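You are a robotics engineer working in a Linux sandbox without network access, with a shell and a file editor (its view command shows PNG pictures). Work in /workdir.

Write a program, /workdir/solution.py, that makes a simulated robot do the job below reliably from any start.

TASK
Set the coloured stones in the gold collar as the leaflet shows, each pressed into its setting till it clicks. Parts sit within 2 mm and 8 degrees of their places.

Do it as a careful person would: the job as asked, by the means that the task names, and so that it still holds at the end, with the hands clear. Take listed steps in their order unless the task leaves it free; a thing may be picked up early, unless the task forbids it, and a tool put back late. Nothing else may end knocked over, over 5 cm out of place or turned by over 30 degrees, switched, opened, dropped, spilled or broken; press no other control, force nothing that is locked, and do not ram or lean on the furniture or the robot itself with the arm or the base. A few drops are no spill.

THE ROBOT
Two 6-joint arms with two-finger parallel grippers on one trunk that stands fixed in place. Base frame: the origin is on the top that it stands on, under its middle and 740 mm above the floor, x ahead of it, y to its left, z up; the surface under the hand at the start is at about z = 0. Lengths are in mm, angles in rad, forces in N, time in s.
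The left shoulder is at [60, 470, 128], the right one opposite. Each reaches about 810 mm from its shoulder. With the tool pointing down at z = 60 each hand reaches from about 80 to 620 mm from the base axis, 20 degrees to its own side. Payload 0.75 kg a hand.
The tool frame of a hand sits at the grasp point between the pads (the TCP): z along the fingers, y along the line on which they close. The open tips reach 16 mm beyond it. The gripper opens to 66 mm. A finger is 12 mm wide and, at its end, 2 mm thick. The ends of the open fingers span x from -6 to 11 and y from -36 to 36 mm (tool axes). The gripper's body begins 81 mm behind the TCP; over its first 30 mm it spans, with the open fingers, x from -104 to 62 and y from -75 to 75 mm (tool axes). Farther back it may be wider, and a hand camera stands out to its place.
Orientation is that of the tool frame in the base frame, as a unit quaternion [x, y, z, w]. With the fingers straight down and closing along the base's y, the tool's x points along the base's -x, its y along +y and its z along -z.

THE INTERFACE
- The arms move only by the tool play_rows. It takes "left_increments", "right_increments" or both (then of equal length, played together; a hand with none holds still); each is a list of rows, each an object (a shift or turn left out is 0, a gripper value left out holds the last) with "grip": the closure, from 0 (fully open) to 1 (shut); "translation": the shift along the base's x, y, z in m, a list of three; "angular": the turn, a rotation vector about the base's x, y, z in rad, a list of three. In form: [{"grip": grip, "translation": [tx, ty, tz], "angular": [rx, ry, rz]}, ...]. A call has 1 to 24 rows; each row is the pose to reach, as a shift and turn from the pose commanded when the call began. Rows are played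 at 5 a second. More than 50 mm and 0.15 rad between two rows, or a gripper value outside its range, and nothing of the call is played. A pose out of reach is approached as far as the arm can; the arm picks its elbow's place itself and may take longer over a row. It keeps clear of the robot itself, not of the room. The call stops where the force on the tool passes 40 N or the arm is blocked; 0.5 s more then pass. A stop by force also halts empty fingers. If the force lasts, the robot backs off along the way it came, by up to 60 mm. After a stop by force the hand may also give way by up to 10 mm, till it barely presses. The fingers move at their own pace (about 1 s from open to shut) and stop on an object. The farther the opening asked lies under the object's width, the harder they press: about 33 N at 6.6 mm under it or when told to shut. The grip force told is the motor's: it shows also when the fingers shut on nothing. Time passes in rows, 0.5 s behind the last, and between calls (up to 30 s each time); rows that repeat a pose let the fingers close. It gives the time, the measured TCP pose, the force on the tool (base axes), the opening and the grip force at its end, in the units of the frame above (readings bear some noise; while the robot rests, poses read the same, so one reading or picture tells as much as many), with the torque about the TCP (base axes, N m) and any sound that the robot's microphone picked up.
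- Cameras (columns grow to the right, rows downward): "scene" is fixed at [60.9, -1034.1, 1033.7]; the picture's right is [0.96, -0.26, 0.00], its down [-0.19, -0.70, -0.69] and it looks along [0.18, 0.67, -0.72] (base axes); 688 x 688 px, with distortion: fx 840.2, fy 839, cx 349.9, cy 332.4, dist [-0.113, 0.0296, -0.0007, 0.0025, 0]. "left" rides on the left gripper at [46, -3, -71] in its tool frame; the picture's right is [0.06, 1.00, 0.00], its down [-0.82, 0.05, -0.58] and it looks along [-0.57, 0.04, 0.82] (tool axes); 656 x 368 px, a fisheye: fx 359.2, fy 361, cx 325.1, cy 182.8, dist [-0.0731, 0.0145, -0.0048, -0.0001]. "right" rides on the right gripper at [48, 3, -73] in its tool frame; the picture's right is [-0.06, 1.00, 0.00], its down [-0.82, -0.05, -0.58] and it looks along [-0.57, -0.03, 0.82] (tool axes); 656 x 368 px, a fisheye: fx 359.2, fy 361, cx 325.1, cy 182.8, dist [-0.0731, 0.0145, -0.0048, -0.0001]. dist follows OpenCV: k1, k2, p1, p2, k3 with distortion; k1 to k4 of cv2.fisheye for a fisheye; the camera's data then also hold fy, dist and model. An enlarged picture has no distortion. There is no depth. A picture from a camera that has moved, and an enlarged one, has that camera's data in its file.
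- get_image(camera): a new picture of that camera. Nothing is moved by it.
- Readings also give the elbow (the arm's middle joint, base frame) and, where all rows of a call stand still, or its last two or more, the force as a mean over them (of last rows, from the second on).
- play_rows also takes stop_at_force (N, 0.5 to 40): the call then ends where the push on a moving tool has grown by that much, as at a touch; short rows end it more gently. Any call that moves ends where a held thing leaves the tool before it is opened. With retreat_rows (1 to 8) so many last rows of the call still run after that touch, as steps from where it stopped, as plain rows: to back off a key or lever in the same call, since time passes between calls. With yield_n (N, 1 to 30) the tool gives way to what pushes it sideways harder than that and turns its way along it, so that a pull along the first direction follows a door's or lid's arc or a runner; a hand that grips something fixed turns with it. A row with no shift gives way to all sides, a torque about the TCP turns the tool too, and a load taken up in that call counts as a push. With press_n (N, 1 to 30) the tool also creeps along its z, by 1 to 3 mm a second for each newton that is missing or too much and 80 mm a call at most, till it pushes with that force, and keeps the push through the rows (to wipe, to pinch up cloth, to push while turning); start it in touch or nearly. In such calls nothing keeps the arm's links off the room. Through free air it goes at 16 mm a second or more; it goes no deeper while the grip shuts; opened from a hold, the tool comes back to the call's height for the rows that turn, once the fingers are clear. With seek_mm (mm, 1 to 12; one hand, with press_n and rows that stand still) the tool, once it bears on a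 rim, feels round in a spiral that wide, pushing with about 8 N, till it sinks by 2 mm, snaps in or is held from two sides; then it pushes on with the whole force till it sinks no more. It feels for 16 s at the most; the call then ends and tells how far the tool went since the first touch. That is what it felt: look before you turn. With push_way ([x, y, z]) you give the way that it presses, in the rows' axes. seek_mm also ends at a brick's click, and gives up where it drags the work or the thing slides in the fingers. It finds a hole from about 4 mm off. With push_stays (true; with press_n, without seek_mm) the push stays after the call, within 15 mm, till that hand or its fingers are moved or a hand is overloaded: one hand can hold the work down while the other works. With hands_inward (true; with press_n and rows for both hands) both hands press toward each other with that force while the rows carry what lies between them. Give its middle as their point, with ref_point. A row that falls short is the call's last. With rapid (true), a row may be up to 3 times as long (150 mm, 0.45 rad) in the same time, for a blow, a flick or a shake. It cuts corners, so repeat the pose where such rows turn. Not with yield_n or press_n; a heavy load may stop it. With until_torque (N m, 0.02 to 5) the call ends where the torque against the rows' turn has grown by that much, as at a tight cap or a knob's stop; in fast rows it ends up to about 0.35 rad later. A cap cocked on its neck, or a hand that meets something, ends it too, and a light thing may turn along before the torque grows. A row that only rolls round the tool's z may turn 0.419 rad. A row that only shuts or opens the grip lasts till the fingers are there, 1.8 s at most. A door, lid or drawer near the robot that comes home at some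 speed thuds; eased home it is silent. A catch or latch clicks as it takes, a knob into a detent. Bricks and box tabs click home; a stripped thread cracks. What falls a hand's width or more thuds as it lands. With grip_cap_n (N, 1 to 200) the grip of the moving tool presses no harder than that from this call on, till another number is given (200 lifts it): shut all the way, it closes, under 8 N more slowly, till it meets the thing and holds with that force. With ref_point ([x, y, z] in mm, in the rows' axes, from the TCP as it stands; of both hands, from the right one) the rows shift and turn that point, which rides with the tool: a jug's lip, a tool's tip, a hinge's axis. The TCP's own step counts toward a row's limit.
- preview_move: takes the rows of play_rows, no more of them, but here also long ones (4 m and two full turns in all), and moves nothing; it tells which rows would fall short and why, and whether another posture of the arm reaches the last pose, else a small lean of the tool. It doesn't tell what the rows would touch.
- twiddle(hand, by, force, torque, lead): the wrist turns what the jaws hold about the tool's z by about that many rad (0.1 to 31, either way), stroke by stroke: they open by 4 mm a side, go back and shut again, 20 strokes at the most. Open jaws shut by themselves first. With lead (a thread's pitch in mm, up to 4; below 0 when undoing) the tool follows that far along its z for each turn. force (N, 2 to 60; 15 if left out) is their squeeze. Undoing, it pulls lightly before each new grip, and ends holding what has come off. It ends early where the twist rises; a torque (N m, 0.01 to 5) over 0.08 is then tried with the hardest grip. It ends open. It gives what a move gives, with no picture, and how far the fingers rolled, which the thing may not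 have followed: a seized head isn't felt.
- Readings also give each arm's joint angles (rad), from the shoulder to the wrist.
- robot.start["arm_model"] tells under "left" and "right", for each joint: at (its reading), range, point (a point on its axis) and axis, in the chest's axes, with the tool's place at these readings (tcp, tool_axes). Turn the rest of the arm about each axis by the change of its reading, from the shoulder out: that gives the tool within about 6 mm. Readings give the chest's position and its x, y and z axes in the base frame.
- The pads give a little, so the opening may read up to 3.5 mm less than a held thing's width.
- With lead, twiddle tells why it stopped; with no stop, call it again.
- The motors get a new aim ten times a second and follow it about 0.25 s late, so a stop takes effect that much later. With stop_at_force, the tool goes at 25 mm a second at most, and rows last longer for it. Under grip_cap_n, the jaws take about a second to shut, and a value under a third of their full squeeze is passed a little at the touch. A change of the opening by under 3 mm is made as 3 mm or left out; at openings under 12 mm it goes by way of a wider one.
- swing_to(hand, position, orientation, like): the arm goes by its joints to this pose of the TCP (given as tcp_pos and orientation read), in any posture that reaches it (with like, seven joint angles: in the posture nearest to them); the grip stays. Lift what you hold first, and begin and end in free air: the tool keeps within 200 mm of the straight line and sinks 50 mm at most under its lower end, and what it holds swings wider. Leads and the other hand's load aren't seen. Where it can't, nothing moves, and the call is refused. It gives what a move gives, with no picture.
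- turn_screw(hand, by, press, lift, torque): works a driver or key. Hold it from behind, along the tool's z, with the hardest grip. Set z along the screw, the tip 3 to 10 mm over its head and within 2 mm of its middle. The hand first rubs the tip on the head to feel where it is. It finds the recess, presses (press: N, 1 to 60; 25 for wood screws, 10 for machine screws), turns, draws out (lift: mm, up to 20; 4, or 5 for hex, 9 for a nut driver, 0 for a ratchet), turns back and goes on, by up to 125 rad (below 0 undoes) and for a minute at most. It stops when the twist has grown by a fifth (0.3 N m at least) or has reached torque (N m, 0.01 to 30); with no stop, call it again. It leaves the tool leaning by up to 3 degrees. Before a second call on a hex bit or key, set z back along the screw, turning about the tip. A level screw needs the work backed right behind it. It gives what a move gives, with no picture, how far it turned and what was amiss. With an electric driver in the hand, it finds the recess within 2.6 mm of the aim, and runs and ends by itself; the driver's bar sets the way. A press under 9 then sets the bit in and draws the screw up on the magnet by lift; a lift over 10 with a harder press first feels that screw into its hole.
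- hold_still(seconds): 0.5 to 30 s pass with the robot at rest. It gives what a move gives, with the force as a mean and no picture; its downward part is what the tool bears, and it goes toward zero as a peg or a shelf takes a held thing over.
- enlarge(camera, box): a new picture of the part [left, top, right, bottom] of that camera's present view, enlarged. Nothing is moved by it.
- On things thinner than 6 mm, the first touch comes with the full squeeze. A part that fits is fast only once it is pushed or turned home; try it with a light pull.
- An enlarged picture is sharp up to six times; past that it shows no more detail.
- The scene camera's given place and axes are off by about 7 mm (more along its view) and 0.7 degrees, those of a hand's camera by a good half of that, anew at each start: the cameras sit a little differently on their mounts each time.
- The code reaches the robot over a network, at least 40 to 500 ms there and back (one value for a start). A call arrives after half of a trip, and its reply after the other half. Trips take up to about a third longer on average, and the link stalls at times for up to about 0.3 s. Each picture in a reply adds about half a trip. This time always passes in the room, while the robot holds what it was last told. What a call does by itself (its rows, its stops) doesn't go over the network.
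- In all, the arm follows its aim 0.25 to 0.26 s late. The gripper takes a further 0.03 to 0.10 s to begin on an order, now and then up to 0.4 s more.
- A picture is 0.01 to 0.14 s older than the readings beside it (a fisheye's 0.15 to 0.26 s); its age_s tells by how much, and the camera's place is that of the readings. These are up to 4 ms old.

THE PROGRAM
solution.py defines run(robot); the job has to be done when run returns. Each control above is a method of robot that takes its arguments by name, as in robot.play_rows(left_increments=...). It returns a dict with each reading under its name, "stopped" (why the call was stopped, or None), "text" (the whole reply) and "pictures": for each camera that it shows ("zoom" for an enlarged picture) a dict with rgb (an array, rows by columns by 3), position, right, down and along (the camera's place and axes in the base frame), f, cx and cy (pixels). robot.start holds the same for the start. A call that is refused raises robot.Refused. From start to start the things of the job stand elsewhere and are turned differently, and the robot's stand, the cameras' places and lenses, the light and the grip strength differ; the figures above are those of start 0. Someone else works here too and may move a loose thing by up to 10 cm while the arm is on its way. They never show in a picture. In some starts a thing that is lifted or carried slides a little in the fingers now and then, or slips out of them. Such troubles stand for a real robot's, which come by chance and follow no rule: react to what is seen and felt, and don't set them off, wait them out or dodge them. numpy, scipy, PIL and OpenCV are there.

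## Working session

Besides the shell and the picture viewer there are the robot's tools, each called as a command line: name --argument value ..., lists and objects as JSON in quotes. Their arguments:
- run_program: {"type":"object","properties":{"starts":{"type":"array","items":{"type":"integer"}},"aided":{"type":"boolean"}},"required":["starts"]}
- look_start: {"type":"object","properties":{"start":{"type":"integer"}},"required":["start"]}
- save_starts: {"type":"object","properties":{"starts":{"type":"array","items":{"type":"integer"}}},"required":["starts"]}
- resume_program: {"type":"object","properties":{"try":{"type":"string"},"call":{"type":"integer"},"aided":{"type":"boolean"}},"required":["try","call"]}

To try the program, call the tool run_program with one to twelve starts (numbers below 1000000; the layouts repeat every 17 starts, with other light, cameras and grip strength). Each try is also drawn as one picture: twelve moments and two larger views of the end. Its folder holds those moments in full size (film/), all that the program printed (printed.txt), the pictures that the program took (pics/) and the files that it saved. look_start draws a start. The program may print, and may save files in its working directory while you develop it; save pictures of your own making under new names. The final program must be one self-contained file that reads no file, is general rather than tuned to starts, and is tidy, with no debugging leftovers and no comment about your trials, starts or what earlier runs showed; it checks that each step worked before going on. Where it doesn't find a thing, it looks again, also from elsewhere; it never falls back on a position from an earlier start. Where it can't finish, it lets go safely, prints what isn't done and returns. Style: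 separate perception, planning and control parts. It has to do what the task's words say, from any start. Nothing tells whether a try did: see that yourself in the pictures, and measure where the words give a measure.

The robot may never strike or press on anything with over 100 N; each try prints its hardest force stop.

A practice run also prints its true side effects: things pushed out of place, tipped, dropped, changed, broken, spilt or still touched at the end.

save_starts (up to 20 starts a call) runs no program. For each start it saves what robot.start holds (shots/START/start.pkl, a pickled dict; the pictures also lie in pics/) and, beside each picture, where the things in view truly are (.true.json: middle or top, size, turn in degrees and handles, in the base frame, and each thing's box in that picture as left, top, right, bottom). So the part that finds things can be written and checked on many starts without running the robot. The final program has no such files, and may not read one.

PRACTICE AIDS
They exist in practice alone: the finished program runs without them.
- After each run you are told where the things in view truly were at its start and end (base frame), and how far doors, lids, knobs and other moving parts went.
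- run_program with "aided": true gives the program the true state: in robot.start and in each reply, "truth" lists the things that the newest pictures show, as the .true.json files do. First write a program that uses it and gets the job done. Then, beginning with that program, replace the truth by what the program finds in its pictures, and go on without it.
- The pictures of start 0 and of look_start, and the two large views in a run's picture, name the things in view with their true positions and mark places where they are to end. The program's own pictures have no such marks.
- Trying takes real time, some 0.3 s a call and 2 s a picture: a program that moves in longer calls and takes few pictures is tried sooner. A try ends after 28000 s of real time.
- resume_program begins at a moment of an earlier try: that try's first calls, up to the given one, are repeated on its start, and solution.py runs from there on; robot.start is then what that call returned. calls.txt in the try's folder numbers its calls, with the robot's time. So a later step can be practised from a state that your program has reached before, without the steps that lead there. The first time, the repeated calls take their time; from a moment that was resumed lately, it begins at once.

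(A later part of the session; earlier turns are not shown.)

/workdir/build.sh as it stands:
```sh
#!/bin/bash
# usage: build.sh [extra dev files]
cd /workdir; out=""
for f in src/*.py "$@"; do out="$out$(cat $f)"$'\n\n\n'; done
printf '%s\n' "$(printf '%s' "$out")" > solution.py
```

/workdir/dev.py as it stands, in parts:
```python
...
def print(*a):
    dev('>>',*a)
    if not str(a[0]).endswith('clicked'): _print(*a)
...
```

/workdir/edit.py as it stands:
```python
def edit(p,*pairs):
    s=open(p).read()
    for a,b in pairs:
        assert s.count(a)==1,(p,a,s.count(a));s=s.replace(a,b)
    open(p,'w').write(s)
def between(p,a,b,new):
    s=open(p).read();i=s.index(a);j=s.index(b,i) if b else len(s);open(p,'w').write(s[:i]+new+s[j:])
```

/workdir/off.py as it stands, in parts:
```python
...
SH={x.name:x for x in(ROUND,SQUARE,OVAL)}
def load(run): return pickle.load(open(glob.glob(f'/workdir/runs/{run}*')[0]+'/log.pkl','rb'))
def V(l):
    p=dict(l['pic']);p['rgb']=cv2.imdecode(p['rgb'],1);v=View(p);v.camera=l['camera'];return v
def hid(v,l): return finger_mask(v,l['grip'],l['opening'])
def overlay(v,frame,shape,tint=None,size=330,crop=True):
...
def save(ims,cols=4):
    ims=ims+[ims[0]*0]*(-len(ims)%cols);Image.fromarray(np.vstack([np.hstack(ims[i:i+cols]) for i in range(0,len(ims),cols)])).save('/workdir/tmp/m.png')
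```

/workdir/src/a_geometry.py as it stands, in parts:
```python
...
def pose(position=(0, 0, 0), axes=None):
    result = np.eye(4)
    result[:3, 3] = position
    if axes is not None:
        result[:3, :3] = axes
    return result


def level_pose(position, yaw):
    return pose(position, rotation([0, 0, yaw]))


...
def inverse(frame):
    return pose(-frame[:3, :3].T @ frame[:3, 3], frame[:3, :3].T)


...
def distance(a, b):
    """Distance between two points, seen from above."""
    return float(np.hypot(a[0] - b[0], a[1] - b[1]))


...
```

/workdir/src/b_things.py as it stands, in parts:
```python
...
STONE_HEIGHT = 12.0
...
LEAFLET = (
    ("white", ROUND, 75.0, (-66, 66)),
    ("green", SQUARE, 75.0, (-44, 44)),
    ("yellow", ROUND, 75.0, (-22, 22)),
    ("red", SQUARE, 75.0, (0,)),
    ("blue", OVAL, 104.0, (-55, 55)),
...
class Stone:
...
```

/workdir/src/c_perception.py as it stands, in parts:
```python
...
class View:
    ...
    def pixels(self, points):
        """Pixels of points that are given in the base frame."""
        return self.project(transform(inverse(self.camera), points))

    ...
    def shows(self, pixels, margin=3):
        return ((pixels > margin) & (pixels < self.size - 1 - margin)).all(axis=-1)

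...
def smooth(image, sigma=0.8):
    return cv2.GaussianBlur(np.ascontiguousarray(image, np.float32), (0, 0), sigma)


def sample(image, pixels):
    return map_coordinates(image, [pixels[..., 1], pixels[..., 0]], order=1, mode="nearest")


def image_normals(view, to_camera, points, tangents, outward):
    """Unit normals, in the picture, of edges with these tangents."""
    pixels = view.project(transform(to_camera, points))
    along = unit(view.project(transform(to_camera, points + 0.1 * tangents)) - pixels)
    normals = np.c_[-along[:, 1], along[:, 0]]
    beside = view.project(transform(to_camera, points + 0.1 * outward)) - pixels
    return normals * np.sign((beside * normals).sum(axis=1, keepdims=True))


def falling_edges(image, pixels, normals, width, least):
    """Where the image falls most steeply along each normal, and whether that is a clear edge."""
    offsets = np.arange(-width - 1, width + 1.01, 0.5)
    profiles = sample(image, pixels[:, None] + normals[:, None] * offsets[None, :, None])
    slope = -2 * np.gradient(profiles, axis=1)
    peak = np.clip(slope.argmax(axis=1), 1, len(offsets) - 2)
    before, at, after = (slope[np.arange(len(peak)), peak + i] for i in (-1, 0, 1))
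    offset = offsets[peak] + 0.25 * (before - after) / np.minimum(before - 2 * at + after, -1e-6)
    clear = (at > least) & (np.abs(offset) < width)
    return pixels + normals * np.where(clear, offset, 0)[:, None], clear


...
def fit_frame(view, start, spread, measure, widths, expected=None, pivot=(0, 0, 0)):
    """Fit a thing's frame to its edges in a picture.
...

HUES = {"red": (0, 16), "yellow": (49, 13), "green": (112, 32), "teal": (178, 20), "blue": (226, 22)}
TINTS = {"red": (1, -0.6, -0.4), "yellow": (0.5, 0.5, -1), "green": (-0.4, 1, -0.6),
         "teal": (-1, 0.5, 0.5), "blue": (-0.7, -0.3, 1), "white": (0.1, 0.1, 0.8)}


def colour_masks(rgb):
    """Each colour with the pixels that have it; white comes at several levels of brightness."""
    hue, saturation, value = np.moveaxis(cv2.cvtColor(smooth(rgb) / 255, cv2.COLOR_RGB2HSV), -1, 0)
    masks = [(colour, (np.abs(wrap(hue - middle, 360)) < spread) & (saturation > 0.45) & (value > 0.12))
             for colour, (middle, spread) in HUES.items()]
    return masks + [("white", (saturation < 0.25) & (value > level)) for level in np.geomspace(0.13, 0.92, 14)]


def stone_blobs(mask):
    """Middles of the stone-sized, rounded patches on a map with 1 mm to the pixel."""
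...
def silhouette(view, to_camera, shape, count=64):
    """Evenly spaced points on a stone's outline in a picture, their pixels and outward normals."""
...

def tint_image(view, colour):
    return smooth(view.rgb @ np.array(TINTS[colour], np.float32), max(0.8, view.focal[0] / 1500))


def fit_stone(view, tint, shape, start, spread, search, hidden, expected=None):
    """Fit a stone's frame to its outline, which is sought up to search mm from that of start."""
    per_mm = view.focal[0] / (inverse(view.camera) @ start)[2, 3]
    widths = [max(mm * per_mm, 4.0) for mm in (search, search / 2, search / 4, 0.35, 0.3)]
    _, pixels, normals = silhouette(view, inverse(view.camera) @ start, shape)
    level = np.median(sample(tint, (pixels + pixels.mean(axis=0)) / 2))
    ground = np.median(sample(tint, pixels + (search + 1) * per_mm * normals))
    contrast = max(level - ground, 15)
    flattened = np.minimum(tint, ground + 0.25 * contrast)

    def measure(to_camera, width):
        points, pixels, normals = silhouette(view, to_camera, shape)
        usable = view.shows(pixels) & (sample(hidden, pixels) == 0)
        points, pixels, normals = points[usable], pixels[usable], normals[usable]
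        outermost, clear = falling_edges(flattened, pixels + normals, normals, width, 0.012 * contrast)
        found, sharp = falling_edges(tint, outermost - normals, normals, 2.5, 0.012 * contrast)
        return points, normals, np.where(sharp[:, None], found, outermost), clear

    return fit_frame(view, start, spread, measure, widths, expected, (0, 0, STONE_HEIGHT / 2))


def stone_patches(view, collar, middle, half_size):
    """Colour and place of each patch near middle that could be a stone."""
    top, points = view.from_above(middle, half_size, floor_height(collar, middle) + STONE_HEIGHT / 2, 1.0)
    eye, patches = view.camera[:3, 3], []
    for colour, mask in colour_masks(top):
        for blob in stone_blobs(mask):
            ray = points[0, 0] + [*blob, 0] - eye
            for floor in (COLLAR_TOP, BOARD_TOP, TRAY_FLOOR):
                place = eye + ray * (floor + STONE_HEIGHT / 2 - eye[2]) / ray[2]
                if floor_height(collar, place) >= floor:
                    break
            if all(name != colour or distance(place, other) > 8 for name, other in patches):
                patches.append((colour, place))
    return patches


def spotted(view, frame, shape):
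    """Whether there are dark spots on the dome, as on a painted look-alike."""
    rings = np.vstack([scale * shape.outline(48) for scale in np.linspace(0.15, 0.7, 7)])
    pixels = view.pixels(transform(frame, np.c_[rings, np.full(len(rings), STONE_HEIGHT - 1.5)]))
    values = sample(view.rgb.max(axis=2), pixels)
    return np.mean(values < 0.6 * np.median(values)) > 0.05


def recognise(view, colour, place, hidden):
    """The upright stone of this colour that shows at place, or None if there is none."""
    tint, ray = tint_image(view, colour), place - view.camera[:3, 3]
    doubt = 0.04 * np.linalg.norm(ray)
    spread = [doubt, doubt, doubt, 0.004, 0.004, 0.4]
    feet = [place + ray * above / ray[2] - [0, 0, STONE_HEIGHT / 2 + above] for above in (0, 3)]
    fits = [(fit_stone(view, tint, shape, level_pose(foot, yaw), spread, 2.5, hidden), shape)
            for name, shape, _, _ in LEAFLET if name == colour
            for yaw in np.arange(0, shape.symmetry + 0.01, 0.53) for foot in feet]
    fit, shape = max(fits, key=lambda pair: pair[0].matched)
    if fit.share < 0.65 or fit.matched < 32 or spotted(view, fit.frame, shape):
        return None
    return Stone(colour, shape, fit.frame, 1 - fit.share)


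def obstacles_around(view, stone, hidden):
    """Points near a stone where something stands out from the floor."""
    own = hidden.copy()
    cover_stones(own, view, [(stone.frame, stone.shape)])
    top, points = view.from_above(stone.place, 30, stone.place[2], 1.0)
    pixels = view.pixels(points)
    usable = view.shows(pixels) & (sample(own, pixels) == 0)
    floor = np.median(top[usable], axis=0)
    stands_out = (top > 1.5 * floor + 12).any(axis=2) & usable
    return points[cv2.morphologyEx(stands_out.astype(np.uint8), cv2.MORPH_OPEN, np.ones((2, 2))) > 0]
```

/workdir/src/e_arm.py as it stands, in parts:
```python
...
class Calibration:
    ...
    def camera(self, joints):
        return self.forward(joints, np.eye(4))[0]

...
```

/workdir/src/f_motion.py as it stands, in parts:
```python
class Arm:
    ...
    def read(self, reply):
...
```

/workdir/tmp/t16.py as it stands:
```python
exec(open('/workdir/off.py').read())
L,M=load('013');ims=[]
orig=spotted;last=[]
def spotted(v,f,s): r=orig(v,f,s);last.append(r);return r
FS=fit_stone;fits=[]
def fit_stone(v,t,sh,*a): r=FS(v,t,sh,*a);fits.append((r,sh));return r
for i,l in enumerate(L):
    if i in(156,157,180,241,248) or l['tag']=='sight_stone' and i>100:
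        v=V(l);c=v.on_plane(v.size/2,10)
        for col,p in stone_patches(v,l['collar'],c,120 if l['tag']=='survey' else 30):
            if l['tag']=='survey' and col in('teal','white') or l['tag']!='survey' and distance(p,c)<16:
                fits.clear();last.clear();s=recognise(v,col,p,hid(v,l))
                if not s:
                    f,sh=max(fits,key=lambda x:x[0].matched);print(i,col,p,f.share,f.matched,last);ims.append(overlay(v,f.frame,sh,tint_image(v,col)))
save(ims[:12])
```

View /workdir/tmp/m.png

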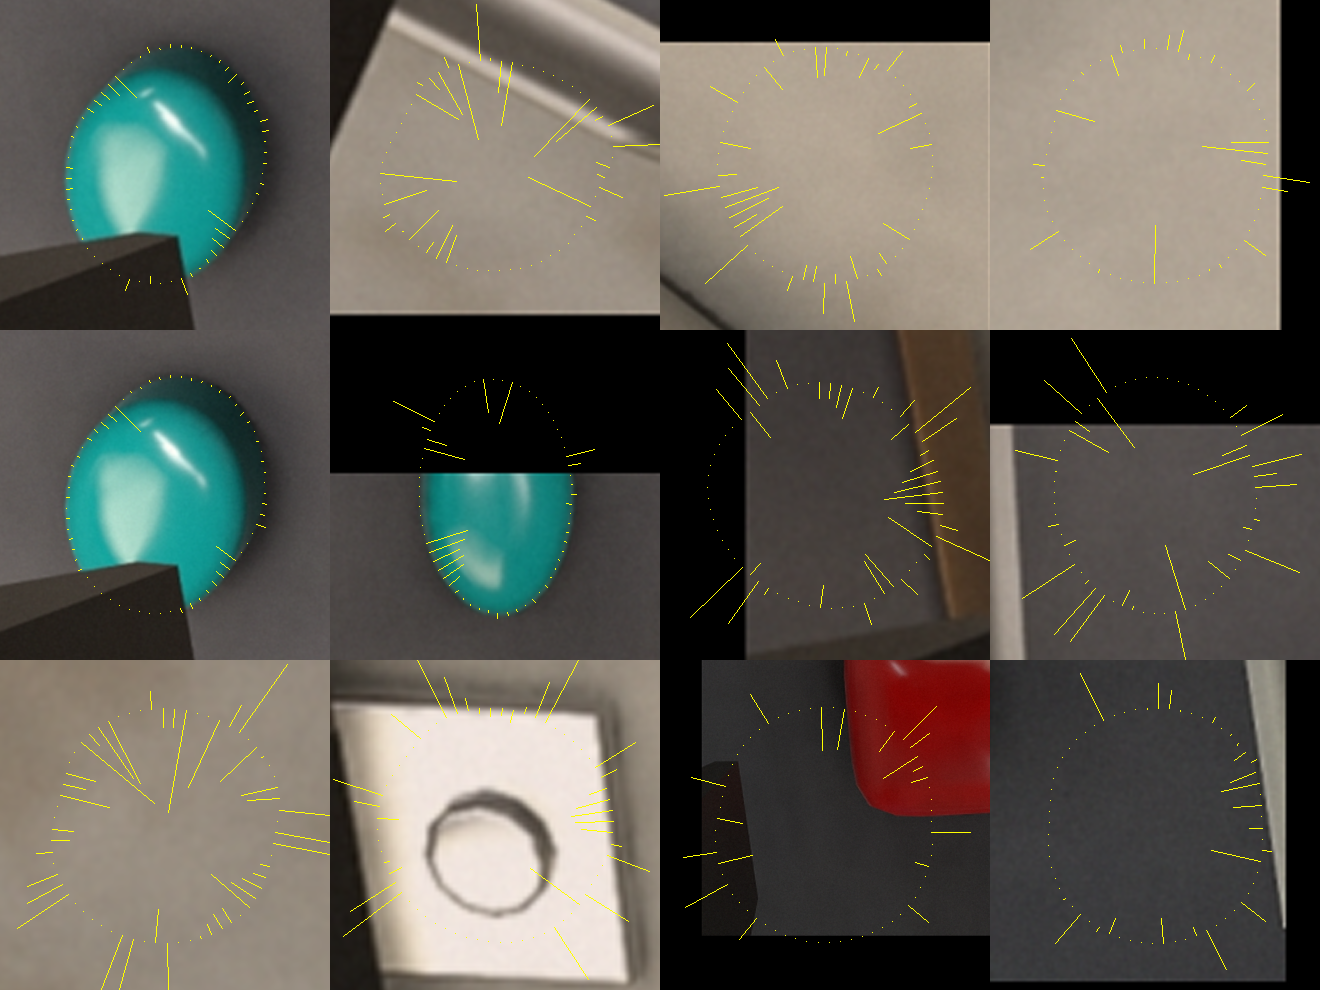

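```bash
cd /workdir && python - <<'E'
from edit import *
edit('src/c_perception.py',('def spotted(view, frame, shape):','def spotted(view, frame, shape, hidden):'),
('values = sample(view.rgb.max(axis=2), pixels)','values = sample(view.rgb.max(axis=2), pixels[sample(hidden, pixels) == 0])'),
('return np.mean(values < 0.6 * np.median(values)) > 0.05','return not len(values) or np.mean(values < 0.6 * np.median(values)) > 0.05'),
('spotted(view, fit.frame, shape):','spotted(view, fit.frame, shape, hidden):'))
E
./build.sh; sed -i 's/def spotted(v,f,s): r=orig(v,f,s)/def spotted(v,f,s,h): r=orig(v,f,s,h)/; s/if i in(156,157,180,241,248) or .*/if i in(241,248):/' tmp/t16.py; python tmp/t16.py
```

```text
241 white [ 314.9  -343.19   10.  ] 0.375 24 []
241 white [ 313.22 -407.73   10.  ] 0.421875 27 []
241 white [ 309.93 -365.31   10.  ] 0.421875 27 []
248 white [ 313.17 -362.28   10.  ] 0.875 56 [np.True_]
```

View /workdir/tmp/m.png

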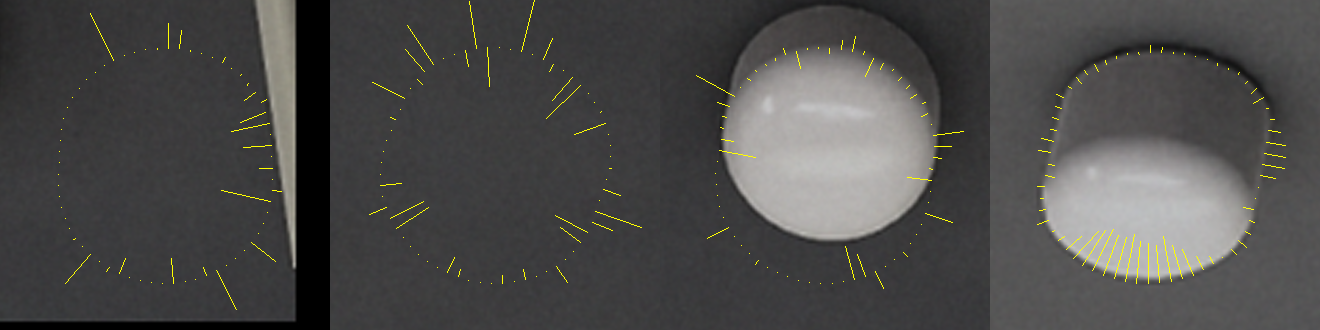

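```bash
cd /workdir && python - <<'E'
from edit import *
edit('src/c_perception.py',('flattened = np.minimum(tint, ground + 0.25 * contrast)','flattened = np.minimum(tint, ground + FLAT * contrast)'),
('''    feet = [place + ray * above / ray[2] - [0, 0, STONE_HEIGHT / 2 + above] for above in (0, 3)]
''','''    foot = place - [0, 0, STONE_HEIGHT / 2]
'''),(' for foot in feet]',']'),('for scale in np.linspace(0.15, 0.7, 7)','for scale in np.linspace(0.15, 0.65, 7)'),('STONE_HEIGHT - 1.5','STONE_HEIGHT - 1'))
E
./build.sh; cat > tmp/t17.py <<'E'
exec(open('/workdir/off.py').read())
L,M=load('013');C=[]
for i,l in enumerate(L):
    if l['tag'] not in('survey','sight_stone') or (i<100 and i>12): continue
    v=V(l)
    if v.model: continue
    h=hid(v,l)
    for t in l['truth']:
        w=t['name'].split()
        if w[-1]!='stone': continue
        p=np.array(t['centre']);px=v.pixels(p[None])
        if not v.shows(px,70)[0] or sample(h,px)[0] or p[2]>25: continue
        P=[q for col,q in stone_patches(v,l['collar'],p,40) if col==w[0] and distance(q,p)<16]
        if P: C.append((i,v,w,P[0],h))
for FLAT in (.25,.15,.1,.06,.03):
    R=[recognise(v,w[0],q,h) for i,v,w,q,h in C]
    print(FLAT,len(C),[(c[0],c[2][0]) for c,r in zip(C,R) if not r or r.shape.name!=c[2][1]],np.percentile([r.misfit for r in R if r],[50,90,97,100]))
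E
python tmp/t17.py
```

```text
0.25 143 [(7, 'white'), (241, 'white'), (247, 'white'), (247, 'white'), (248, 'white')] [0.02 0.07 0.09 0.12]
0.15 143 [(7, 'white'), (241, 'white'), (247, 'white')] [0.   0.03 0.06 0.08]
0.1 143 [(7, 'white'), (241, 'white'), (247, 'white'), (247, 'white'), (248, 'white')] [0.   0.06 0.09 0.14]
0.06 143 [(7, 'white'), (132, 'teal'), (156, 'teal'), (157, 'teal'), (168, 'yellow'), (176, 'teal'), (212, 'teal'), (241, 'white'), (247, 'white'), (247, 'white'), (248, 'white')] [0.05 0.17 0.28 0.34]
0.03 143 [(4, 'red'), (4, 'yellow'), (7, 'white'), (9, 'blue'), (100, 'blue'), (104, 'red'), (104, 'yellow'), (111, 'green'), (111, 'yellow'), (111, 'green'), (111, 'blue'), (111, 'teal'), (111, 'teal'), (112, 'green'), (113, 'green'), (115, 'green'), (119, 'red'), (119, 'yellow'), (122, 'green'), (122, 'yellow'), (122, 'blue'), (122, 'teal'), (122, 'teal'), (124, 'red'), (124, 'yellow'), (128, 'blue'), (132, 'yellow'), (132, 'blue'), (132, 'teal'), (132, 'teal'), (136, 'green'), (136, 'blue'), (136, 'teal'), (153, 'yellow'), (153, 'blue'), (156, 'green'), (156, 'teal'), (157, 'teal'), (160, 'green'), (160, 'yellow'), (160, 'blue'), (160, 'teal'), (163, 'red'), (163, 'yellow'), (166, 'green'), (166, 'yellow'), (166, 'blue'), (166, 'teal'), (166, 'teal'), (168, 'white'), (168, 'red'), (168, 'yellow'), (176, 'green'), (176, 'yellow'), (176, 'blue'), (176, 'teal'), (176, 'teal'), (180, 'blue'), (180, 'teal'), (181, 'green'), (182, 'green'), (184, 'green'), (188, 'yellow'), (192, 'yellow'), (197, 'red'), (198, 'red'), (201, 'blue'), (202, 'blue'), (205, 'blue'), (206, 'blue'), (207, 'blue'), (208, 'blue'), (211, 'teal'), (212, 'teal'), (213, 'teal'), (214, 'teal'), (217, 'teal'), (218, 'teal'), (219, 'teal'), (220, 'teal'), (223, 'red'), (224, 'red'), (226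, 'red'), (241, 'white'), (244, 'red'), (245, 'red'), (247, 'white'), (247, 'white'), (247, 'red'), (248, 'white')] [0.27 0.33 0.34 0.34]
```

```bash
cd /workdir && python - <<'E'
from edit import *
p='src/c_perception.py'
between(p,'def sample(image','def image_normals','''def sample(image, pixels):
    if image.ndim == 3:
        return np.stack([sample(channel, pixels) for channel in np.moveaxis(image, 2, 0)], axis=-1)
    return map_coordinates(image, [pixels[..., 1], pixels[..., 0]], order=1, mode="nearest")


''')
between(p,'def falling_edges','    peak = ','''def find_edges(image, pixels, normals, width, least):
    """Where the image changes most steeply along each normal, and whether that is a clear edge.

    A grey image has to fall there; a colour image may change in any way.
    """
    offsets = np.arange(-width - 1, width + 1.01, 0.5)
    profiles = sample(image, pixels[:, None] + normals[:, None] * offsets[None, :, None])
    slope = -2 * np.gradient(profiles, axis=1)
    if image.ndim == 3:
        slope = np.linalg.norm(slope, axis=2)
''')
s=open(p).read().replace('falling_edges','find_edges');open(p,'w').write(s)
between(p,'TINTS = ','\n\n\ndef colour_masks','')
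s=open(p).read().replace('"blue": (226, 22)}\n\n\n\n','"blue": (226, 22)}\n\n\n');open(p,'w').write(s)
between(p,'def tint_image','def stone_patches','''class Outlines:
    """The edges in a picture, for matching stones' outlines to them. hidden masks what is in the way."""

    def __init__(self, view, hidden):
        self.view, self.hidden = view, hidden
        self.image = smooth(view.rgb, max(1.0, view.focal[0] / 1500))
        down, right = np.gradient(self.image, axis=(0, 1))
        slopes = [np.linalg.norm(right * np.cos(angle) + down * np.sin(angle), axis=2)
                  for angle in np.arange(8, dtype=np.float32) * np.float32(np.pi / 8)]
        self.grain = max(np.percentile(slopes[0][hidden == 0], 40), 0.2)
        self.evidence = np.clip((np.array(slopes) / self.grain - 3) / 6, 0, 1)
        self.evidence[:, hidden > 0] = 0.4

    def per_mm(self, frame):
        return self.view.focal[0] / (inverse(self.view.camera) @ frame)[2, 3]

    def rank(self, guesses, reach):
        """The guessed stones, each shifted by up to reach mm across the view to match best; the best first."""
        per_mm, view = self.per_mm(guesses[0].frame), self.view
        step = max(round(0.35 * per_mm), 1)
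        span = np.arange(-int(reach * per_mm / step), int(reach * per_mm / step) + 1) * step
        shifts = np.stack(np.meshgrid(span, span), axis=-1).reshape(-1, 1, 2)
        evidence = np.array([cv2.dilate(layer, np.ones((step + 1 | 1,) * 2)) for layer in self.evidence])
        evidence[:, [0, -1]] = evidence[:, :, [0, -1]] = 0.4
        ranked = []
        for guess in guesses:
            _, pixels, normals = silhouette(view, inverse(view.camera) @ guess.frame, guess.shape)
            layers = np.round(np.arctan2(normals[:, 1], normals[:, 0]) * 8 / np.pi).astype(int) % 8
            spots = np.clip(np.round(pixels).astype(int) + shifts, 0, view.size - 1)
            scores = evidence[layers, spots[..., 1], spots[..., 0]].mean(axis=1)
            shift = view.camera[:3, :3] @ np.r_[shifts[scores.argmax(), 0] / per_mm, 0]
            ranked.append(Stone(guess.colour, guess.shape, pose(shift) @ guess.frame, 1 - scores.max()))
        return sorted(ranked, key=lambda stone: stone.misfit)

    def fit(self, stone, spread, expected=None):
        """Fit the frame of a stone whose outline is right to within a millimetre."""
        def measure(to_camera, width):
            points, pixels, normals = silhouette(self.view, to_camera, stone.shape)
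            usable = self.view.shows(pixels) & (sample(self.hidden, pixels) == 0)
            found, clear = find_edges(self.image, pixels[usable], normals[usable], width, 4 * self.grain)
            return points[usable], normals[usable], found, clear

        widths = [max(mm * self.per_mm(stone.frame), 2.5) for mm in (0.9, 0.6, 0.35, 0.25)]
        return fit_frame(self.view, stone.frame, spread, measure, widths, expected, (0, 0, STONE_HEIGHT / 2))


''')
between(p,'def recognise(','def obstacles_around','''def recognise(outlines, colour, place):
    """The upright stone of this colour that shows at place, or None if there is none."""
    doubt = 0.04 * np.linalg.norm(place - outlines.view.camera[:3, 3])
    guesses = [Stone(colour, shape, level_pose(place - [0, 0, STONE_HEIGHT / 2], yaw))
               for name, shape, _, _ in LEAFLET if name == colour
               for yaw in np.arange(0, shape.symmetry + 0.01, 0.17)]
    fit, shape = max(((outlines.fit(guess, [doubt, doubt, doubt, 0.004, 0.004, 0.3]), guess.shape)
                      for guess in outlines.rank(guesses, 4.5)[:3]), key=lambda pair: pair[0].matched)
    if fit.share < 0.65 or fit.matched < 32 or spotted(outlines.view, fit.frame, shape, outlines.hidden):
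        return None
    return Stone(colour, shape, fit.frame, 1 - fit.share)


''')
E
./build.sh; sed -i 's/falling_edges/find_edges/' off.py; cat > tmp/t17.py <<'E'
exec(open('/workdir/off.py').read())
L,M=load('013');C=[];ims=[]
for i,l in enumerate(L):
    if l['tag'] not in('survey','sight_stone') or (i<100 and i>12): continue
    v=V(l)
    if v.model: continue
    h=hid(v,l);O=Outlines(v,h)
    for t in l['truth']:
        w=t['name'].split()
        if w[-1]!='stone': continue
        p=np.array(t['centre']);px=v.pixels(p[None])
        if not v.shows(px,70)[0] or sample(h,px)[0] or p[2]>25: continue
        P=[q for col,q in stone_patches(v,l['collar'],p,40) if col==w[0] and distance(q,p)<16]
        if P:
            r=recognise(O,w[0],P[0]);C.append((i,w,r,l['tag'],O.grain))
            if (not r or r.misfit>.15):
                f=r.frame if r else level_pose(P[0]-[0,0,6],0);ims.append(overlay(v,f,SH[w[1]],O.image));print(i,w,r and r.misfit,O.grain)
print(len(C),[(c[0],c[1][0]) for c in C if not c[2] or c[2].shape.name!=c[1][1]],np.percentile([c[2].misfit for c in C if c[2]],[50,90,97,100]))
print(np.array([c[2].frame[2,3] for c in C if c[2] and c[3]=='sight_stone']),np.percentile([c[4] for c in C],[0,50,100]))
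if ims: save(ims[:12])
E
time python tmp/t17.py
```

```text
4 ['red', 'square', 'stone'] 0.28125 0.42358902
7 ['white', 'round', 'stone'] None 0.33535174
11 ['red', 'square', 'stone'] None 0.36362082
102 ['red', 'square', 'stone'] None 0.3714895
104 ['red', 'square', 'stone'] 0.171875 0.41857082
111 ['green', 'square', 'stone'] 0.171875 0.5784283
111 ['green', 'square', 'stone'] 0.1875 0.5784283
111 ['teal', 'oval', 'stone'] None 0.5784283
111 ['red', 'oval', 'stone'] None 0.5784283
111 ['teal', 'oval', 'stone'] 0.28125 0.5784283
119 ['red', 'square', 'stone'] 0.265625 0.4038784
122 ['green', 'square', 'stone'] 0.1875 0.5309628
122 ['teal', 'oval', 'stone'] None 0.5309628
122 ['red', 'oval', 'stone'] None 0.5309628
122 ['teal', 'oval', 'stone'] 0.28125 0.5309628
132 ['green', 'square', 'stone'] 0.21875 0.57020575
132 ['yellow', 'round', 'stone'] None 0.57020575
132 ['blue', 'oval', 'stone'] 0.15625 0.57020575
132 ['teal', 'oval', 'stone'] None 0.57020575
132 ['teal', 'oval', 'stone'] None 0.57020575
136 ['green', 'square', 'stone'] 0.1875 0.5613617
136 ['blue', 'oval', 'stone'] 0.203125 0.5613617
156 ['green', 'square', 'stone'] 0.328125 0.5169604
156 ['teal', 'oval', 'stone'] None 0.5169604
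157 ['teal', 'oval', 'stone'] 0.20408163265306123 0.43273106
160 ['green', 'square', 'stone'] None 0.44155288
160 ['blue', 'oval', 'stone'] 0.15555555555555556 0.44155288
160 ['teal', 'oval', 'stone'] None 0.44155288
163 ['red', 'square', 'stone'] 0.21875 0.44079638
166 ['green', 'square', 'stone'] 0.15625 0.55031973
166 ['red', 'oval', 'stone'] None 0.55031973
166 ['teal', 'oval', 'stone'] 0.25 0.55031973
168 ['red', 'square', 'stone'] 0.21875 0.42245317
168 ['yellow', 'round', 'stone'] None 0.42245317
176 ['green', 'square', 'stone'] 0.203125 0.56999886
176 ['yellow', 'round', 'stone'] 0.296875 0.56999886
176 ['blue', 'oval', 'stone'] 0.203125 0.56999886
176 ['teal', 'oval', 'stone'] 0.21875 0.56999886
176 ['teal', 'oval', 'stone'] None 0.56999886
180 ['green', 'square', 'stone'] 0.21875 0.5363016
180 ['blue', 'oval', 'stone'] 0.203125 0.5363016
247 ['white', 'round', 'stone'] None 0.4844265
247 ['white', 'round', 'stone'] None 0.4844265
247 ['red', 'oval', 'stone'] 0.296875 0.4844265
248 ['white', 'round', 'stone'] None 0.42674547
143 [(7, 'white'), (11, 'red'), (102, 'red'), (111, 'teal'), (111, 'red'), (122, 'teal'), (122, 'red'), (132, 'yellow'), (132, 'teal'), (132, 'teal'), (156, 'teal'), (160, 'green'), (160, 'teal'), (166, 'red'), (168, 'yellow'), (176, 'teal'), (247, 'white'), (247, 'white'), (248, 'white')] [0.04 0.21 0.28 0.33]
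[ 1.82  1.88  1.48  2.35 18.16 18.69  0.71  1.85 18.5  18.87  1.76  2.64  1.19  1.63 18.65 18.87  0.47  1.72  2.29  3.02  2.17  2.65 19.52 19.33  2.23  2.68 18.74 19.04  1.53  2.27 19.17 19.19  2.68
  2.97  2.09  2.67 19.23 19.07  3.06  2.99  2.9   2.67] [0.32 0.48 0.58]
real	0m23.746s
user	0m23.212s
sys	0m0.740s
```

View /workdir/tmp/m.png

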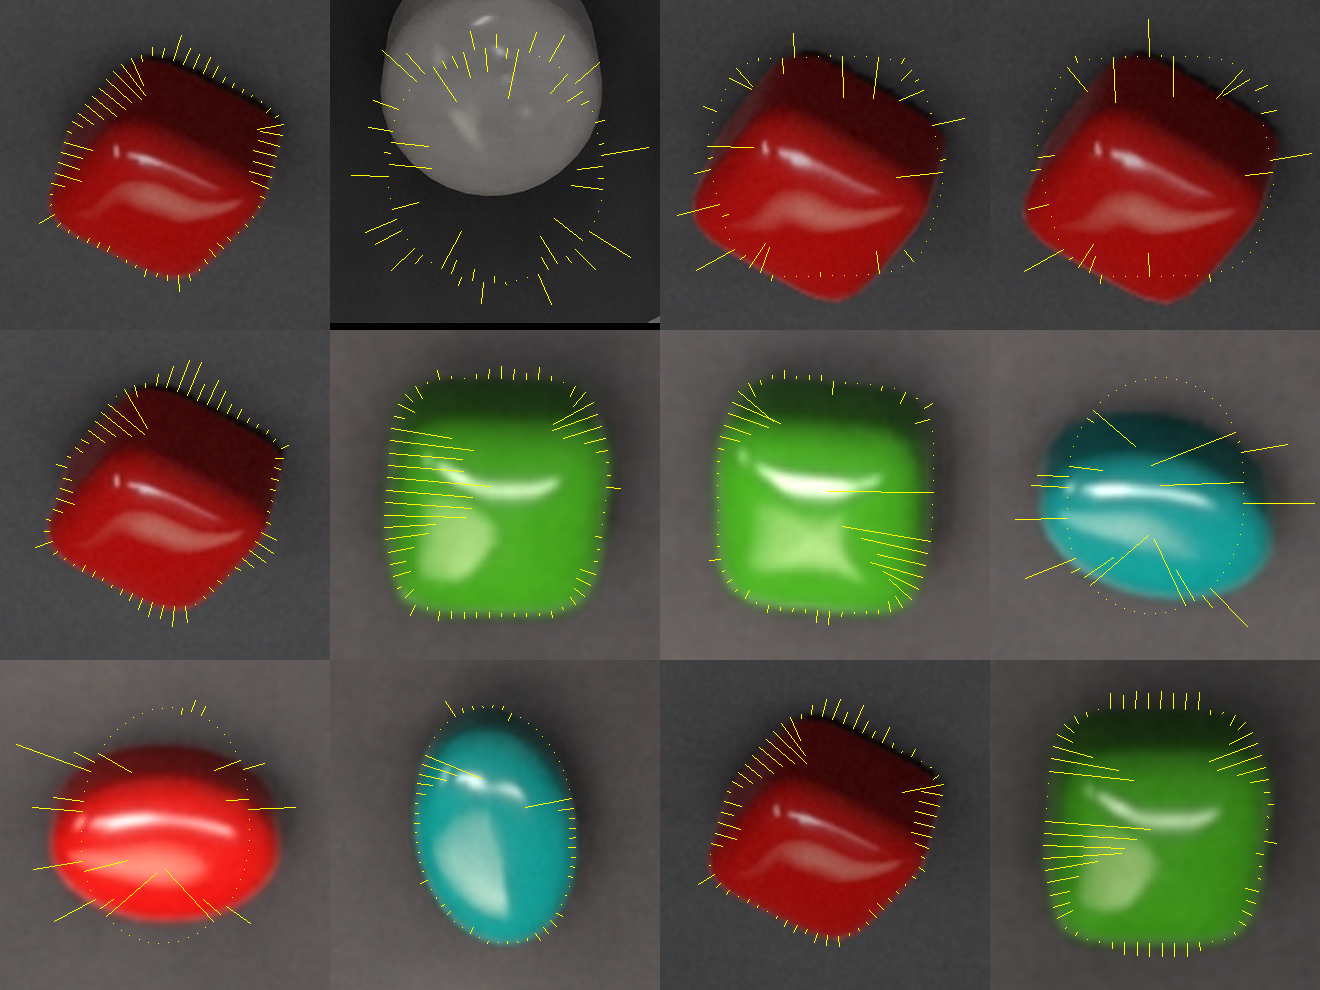

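```bash
cd /workdir && python - <<'E'
from edit import *
p='src/c_perception.py'
between(p,'def sample(image','def image_normals','''def sample(image, pixels):
    return map_coordinates(image, [pixels[..., 1], pixels[..., 0]], order=1, mode="nearest")


''')
between(p,'def find_edges','    peak = ','''def falling_edges(image, pixels, normals, width, least):
    """Where the image falls most steeply along each normal, and whether that is a clear edge."""
    offsets = np.arange(-width - 1, width + 1.01, 0.5)
    profiles = sample(image, pixels[:, None] + normals[:, None] * offsets[None, :, None])
    slope = -2 * np.gradient(profiles, axis=1)
''')
s=open(p).read().replace('find_edges','falling_edges')
s=s.replace('"blue": (226, 22)}\n','''"blue": (226, 22)}
TINTS = {"red": (1, -0.6, -0.4), "yellow": (0.5, 0.5, -1), "green": (-0.4, 1, -0.6),
         "teal": (-1, 0.5, 0.5), "blue": (-0.7, -0.3, 1), "white": (0.1, 0.1, 0.8)}
''');open(p,'w').write(s)
between(p,'class Outlines','def stone_patches','''def tint_image(view, colour):
    return smooth(view.rgb @ np.array(TINTS[colour], np.float32), max(0.8, view.focal[0] / 1500))


def fit_stone(view, tint, shape, start, spread, search, hidden, expected=None):
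    """Fit a stone's frame to its outline, which is sought up to search mm from that of start.

    The wall may be far darker than the dome, so the outermost edge is sought in a flattened image.
    """
    per_mm = view.focal[0] / (inverse(view.camera) @ start)[2, 3]
    widths = [max(mm * per_mm, 4.0) for mm in (search, search / 2, search / 4, 0.35, 0.3)]
    _, pixels, normals = silhouette(view, inverse(view.camera) @ start, shape)
    level = np.median(sample(tint, (pixels + pixels.mean(axis=0)) / 2))
    ground = np.median(sample(tint, pixels + 3.5 * per_mm * normals))
    contrast = max(level - ground, 25)
    flattened = np.minimum(tint, ground + 0.15 * contrast)

    def measure(to_camera, width):
        points, pixels, normals = silhouette(view, to_camera, shape)
        usable = view.shows(pixels) & (sample(hidden, pixels) == 0)
        points, pixels, normals = points[usable], pixels[usable], normals[usable]
        outermost, clear = falling_edges(flattened, pixels + normals, normals, width, 0.012 * contrast)
        found, sharp = falling_edges(tint, outermost - normals, normals, 2.5, 0.012 * contrast)
        return points, normals, np.where(sharp[:, None], found, outermost), clear

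    return fit_frame(view, start, spread, measure, widths, expected, (0, 0, STONE_HEIGHT / 2))


''')
between(p,'def recognise(','def obstacles_around','''def recognise(view, colour, place, hidden):
    """The upright stone of this colour that shows at place, or None if there is none."""
    tint, ray = tint_image(view, colour), place - view.camera[:3, 3]
    doubt = 0.04 * np.linalg.norm(ray)
    spread = [doubt, doubt, doubt, 0.004, 0.004, 0.4]
    fits = []
    for above, search in ((0, 2.5), (-2, 1.2), (0.5, 1.2), (3, 1.2)):
        foot = place + ray * above / ray[2] - [0, 0, STONE_HEIGHT / 2 + above]
        fits += [(fit_stone(view, tint, shape, level_pose(foot, yaw), spread, search, hidden), shape)
                 for name, shape, _, _ in LEAFLET if name == colour
                 for yaw in np.arange(0, shape.symmetry + 0.01, 0.53)]
        fit, shape = max(fits, key=lambda pair: pair[0].matched)
        if fit.share > 0.9:
            break
    if fit.share < 0.65 or fit.matched < 32 or spotted(view, fit.frame, shape, hidden):
        return None
    return Stone(colour, shape, fit.frame, 1 - fit.share)


''')
edit('tmp/t17.py',('O=Outlines(v,h)',''),('r=recognise(O,w[0],P[0]);',"r=next((r for r in(recognise(v,w[0],q,h) for q in P) if r),None);"),(",O.grain))\n",",0))\n"),("O.image));print(i,w,r and r.misfit,O.grain)","tint_image(v,w[0])));print(i,w,r and r.misfit)"))
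E
./build.sh; sed -i 's/find_edges/falling_edges/' off.py; time python tmp/t17.py
```

```text
7 ['white', 'round', 'stone'] None
241 ['white', 'round', 'stone'] None
247 ['white', 'round', 'stone'] None
143 [(7, 'white'), (241, 'white'), (247, 'white')] [0.   0.03 0.06 0.08]
[ 1.89  2.01  1.16  2.16 17.75 18.55  0.38  1.67 18.35 18.79  1.51  2.62  1.71  2.   18.67 18.8   0.32  1.62  2.03  2.77  2.09  2.5  19.4  19.18  1.89  2.51 18.38 18.84  1.17  2.16 18.78 18.87  2.57
  2.92  1.98  2.56 19.03 18.95  2.99  2.93  2.8   2.58] [0. 0. 0.]
real	0m13.563s
user	0m13.537s
sys	0m0.220s
```

```bash
cd /workdir && cat > tmp/t18.py <<'E'
exec(open('/workdir/off.py').read())
L,M=load('013');ims=[]
for i in(7,241,247):
    l=L[i];v=V(l);h=hid(v,l);im=v.rgb.astype(np.uint8).copy()
    for t in l['truth']:
        if t['name'].startswith('white round'):
            p=np.array(t['centre']);P=[q for col,q in stone_patches(v,l['collar'],p,40) if col=='white']
            print(i,p,[(q.round(1),bool(recognise(v,'white',q,h))) for q in P])
            for q in P: cv2.circle(im,tuple(v.pixels(q[None])[0].astype(int)),3,(255,0,0),-1)
    ims.append(cv2.resize(im,(430,430)))
save(ims,3)
E
python tmp/t18.py
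```

```text
7 [ 301. -368.   10.] [(array([ 302.6, -357.6,   10. ]), False)]
7 [ 309. -446.   10.] []
241 [ 301. -368.   10.] [(array([ 314.9, -343.4,   10. ]), False), (array([ 313.7, -399.6,   10. ]), False), (array([ 310. , -365.3,   10. ]), False)]
241 [ 309. -446.   10.] [(array([ 312.5, -415.2,   10. ]), False)]
247 [ 301. -368.   10.] [(array([ 313.4, -362.2,   10. ]), True)]
247 [ 309. -446.   10.] [(array([ 337.9, -476.9,   10. ]), False), (array([ 322.6, -440.7,   10. ]), False)]
```

View /workdir/tmp/m.png

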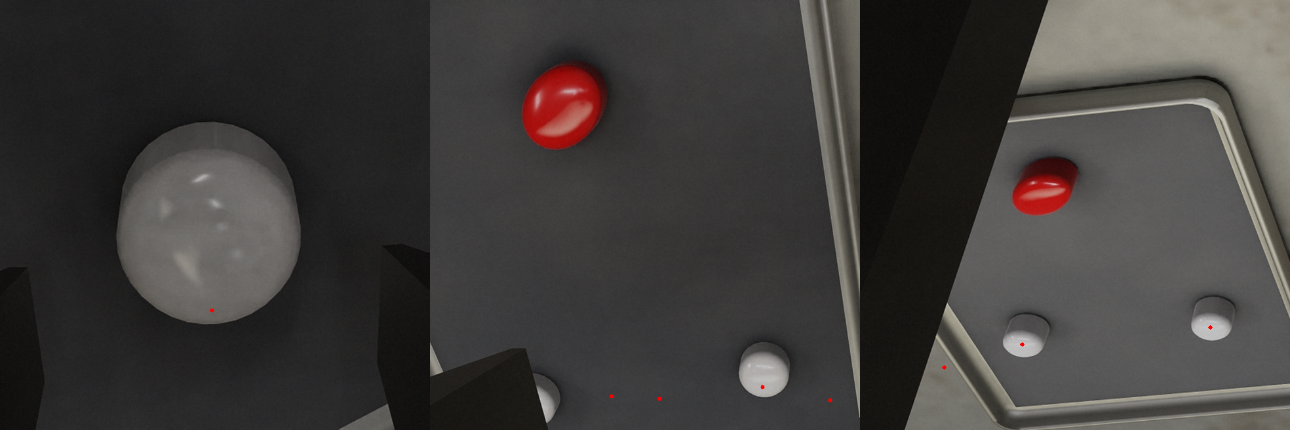

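```bash
cd /workdir && python - <<'E'
from edit import *
p='src/c_perception.py'
edit(p,('''    eye, patches = view.camera[:3, 3], []
    for colour, mask in colour_masks(top):
        for blob in stone_blobs(mask):''','''    eye, unseen, patches = view.camera[:3, 3], ~view.shows(view.pixels(points), 1), []
    for colour, mask in colour_masks(top):
        for blob in stone_blobs(mask | unseen):'''),('distance(place, other) > 8 for','distance(place, other) > 2.5 for'))
E
./build.sh; python tmp/t17.py; ./build.sh dev.py
```

```text
247 ['white', 'round', 'stone'] None
142 [(247, 'white')] [0.   0.03 0.06 0.08]
[ 1.89  3.34  2.01  1.16  2.16 17.75 18.55  0.38  1.67 18.35 18.79  1.51  2.62  1.71  2.   18.67 18.8   0.32  1.62  2.03  2.77  2.09  2.5  19.4  19.18  1.89  2.51 18.38 18.84  1.17  2.16 18.78 18.87
  2.57  2.92  1.98  2.56 19.03 18.95  2.99  2.93  2.8   2.58] [0. 0. 0.]
```

run_program --starts '[12,1]' --aided true

```text
start 12: the program ran to its end; ended at 841 s after 604 calls; force stops 0; side effects: none; picture: runs/016_start12/film.png
truly, at the start (base frame, mm): white round stone middle [308.0, -383.0, 10.0], turned -79.0 degrees; green square stone middle [135.0, 100.0, 10.0], turned 105.0 degrees; yellow round stone middle [191.0, 115.0, 10.0], turned 43.0 degrees; red square stone middle [338.0, -421.0, 10.0], turned -45.0 degrees; yellow round stone middle [250.0, -386.0, 10.0], turned -9.0 degrees; green square stone middle [156.0, 25.0, 10.0], turned 101.0 degrees; white round stone middle [312.0, -461.0, 10.0], turned 74.0 degrees; blue oval stone middle [212.0, 40.0, 10.0], turned 77.0 degrees; teal oval stone middle [228.0, 85.0, 10.0], turned -4.0 degrees; red oval stone middle [173.0, 70.0, 10.0], turned 14.0 degrees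; red oval stone middle [224.0, -426.0, 10.0], turned 34.0 degrees; teal oval stone middle [118.0, 55.0, 10.0], turned -64.0 degrees; blue oval stone middle [254.0, -464.0, 10.0], turned 12.0 degrees; leaflet middle [554.0, 560.0, 133.0], turned -90.0 degrees; stone tray middle [281.0, -424.0, 6.0], turned -88.0 degrees; white ladybird earring middle [409.0, 347.0, 5.0], turned -48.0 degrees
truly, at the end (base frame, mm): white round stone middle [284.0, -102.0, 27.0], turned -78.0 degrees; green square stone middle [261.0, -118.0, 27.0], turned 136.0 degrees; yellow round stone middle [245.0, -142.0, 27.0], turned 86.0 degrees; red square stone middle [240.0, -170.0, 27.0], turned -180.0 degrees; yellow round stone middle [245.0, -198.0, 27.0], turned -11.0 degrees; green square stone middle [261.0, -222.0, 27.0], turned 135.0 degrees; white round stone middle [284.0, -239.0, 27.0], turned 75.0 degrees; blue oval stone middle [255.0, -85.0, 27.0], turned 35.0 degrees; teal oval stone middle [228.0, -113.0, 27.0], turned 56.0 degrees; red oval stone middle [213.0, -150.0, 27.0], turned 81.0 degrees; red oval stone middle [213.0, -190.0, 27.0], turned 102.0 degrees; teal oval stone middle [228.0, -227.0, 27.0], turned -59.0 degrees; blue oval stone middle [255.0, -255.0, 27.0], turned -38.0 degrees; stone tray middle [281.0, -424.0, 6.0], turned -88.0 degrees; drying card middle [275.0, 560.0, 6.0], turned -90.0 degrees; red ladybird earring middle [271.0, 349.0, 5.0], turned -129.0 degrees
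white round stone at -66 degrees: the stone met the bezel's rim
yellow round stone at -22 degrees: the stone met the bezel's rim
yellow round stone at +22 degrees: the stone is not where it was
yellow round stone at +22 degrees: no such stone was found
All stones are set and have clicked.

start 1: the program ran to its end; ended at 947 s after 652 calls; force stops 0; side effects: none; picture: runs/016_start1/film.png
truly, at the start (base frame, mm): white round stone middle [292.0, -309.0, 10.0], turned -107.0 degrees; green square stone middle [371.0, 206.0, 10.0], turned 94.0 degrees; yellow round stone middle [429.0, 211.0, 10.0], turned 31.0 degrees; red square stone middle [300.0, -356.0, 10.0], turned -73.0 degrees; yellow round stone middle [239.0, -284.0, 10.0], turned -37.0 degrees; green square stone middle [377.0, 129.0, 10.0], turned 89.0 degrees; white round stone middle [258.0, -379.0, 10.0], turned 46.0 degrees; blue oval stone middle [434.0, 133.0, 10.0], turned 66.0 degrees; teal oval stone middle [460.0, 174.0, 10.0], turned -15.0 degrees; red oval stone middle [403.0, 170.0, 10.0], turned 3.0 degrees; red oval stone middle [197.0, -307.0, 10.0], turned 6.0 degrees; teal oval stone middle [346.0, 166.0, 10.0], turned -75.0 degrees; blue oval stone middle [206.0, -355.0, 10.0], turned -15.0 degrees; white ladybird earring middle [409.0, 447.0, 5.0], turned -48.0 degrees; red ladybird earring middle [344.0, 446.0, 5.0], turned -132.0 degrees; stone tray middle [249.0, -332.0, 6.0], turned -115.0 degrees
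truly, at the end (base frame, mm): white round stone middle [284.0, -2.0, 27.0], turned -107.0 degrees; green square stone middle [261.0, -18.0, 27.0], turned 137.0 degrees; yellow round stone middle [245.0, -42.0, 27.0], turned 32.0 degrees; red square stone middle [240.0, -70.0, 27.0], turned -89.0 degrees; yellow round stone middle [245.0, -98.0, 27.0], turned -37.0 degrees; green square stone middle [261.0, -122.0, 27.0], turned 43.0 degrees; white round stone middle [284.0, -139.0, 27.0], turned 45.0 degrees; blue oval stone middle [255.0, 15.0, 27.0], turned 32.0 degrees; teal oval stone middle [228.0, -13.0, 27.0], turned -123.0 degrees; red oval stone middle [213.0, -50.0, 27.0], turned 78.0 degrees; red oval stone middle [213.0, -90.0, 27.0], turned -79.0 degrees; teal oval stone middle [228.0, -127.0, 27.0], turned -58.0 degrees; blue oval stone middle [255.0, -155.0, 27.0], turned -36.0 degrees; red ladybird earring middle [344.0, 446.0, 5.0], turned -132.0 degrees; red ladybird earring middle [271.0, 449.0, 5.0], turned -129.0 degrees; white ladybird earring middle [339.0, 379.0, 5.0], turned -102.0 degrees
All stones are set and have clicked.
```

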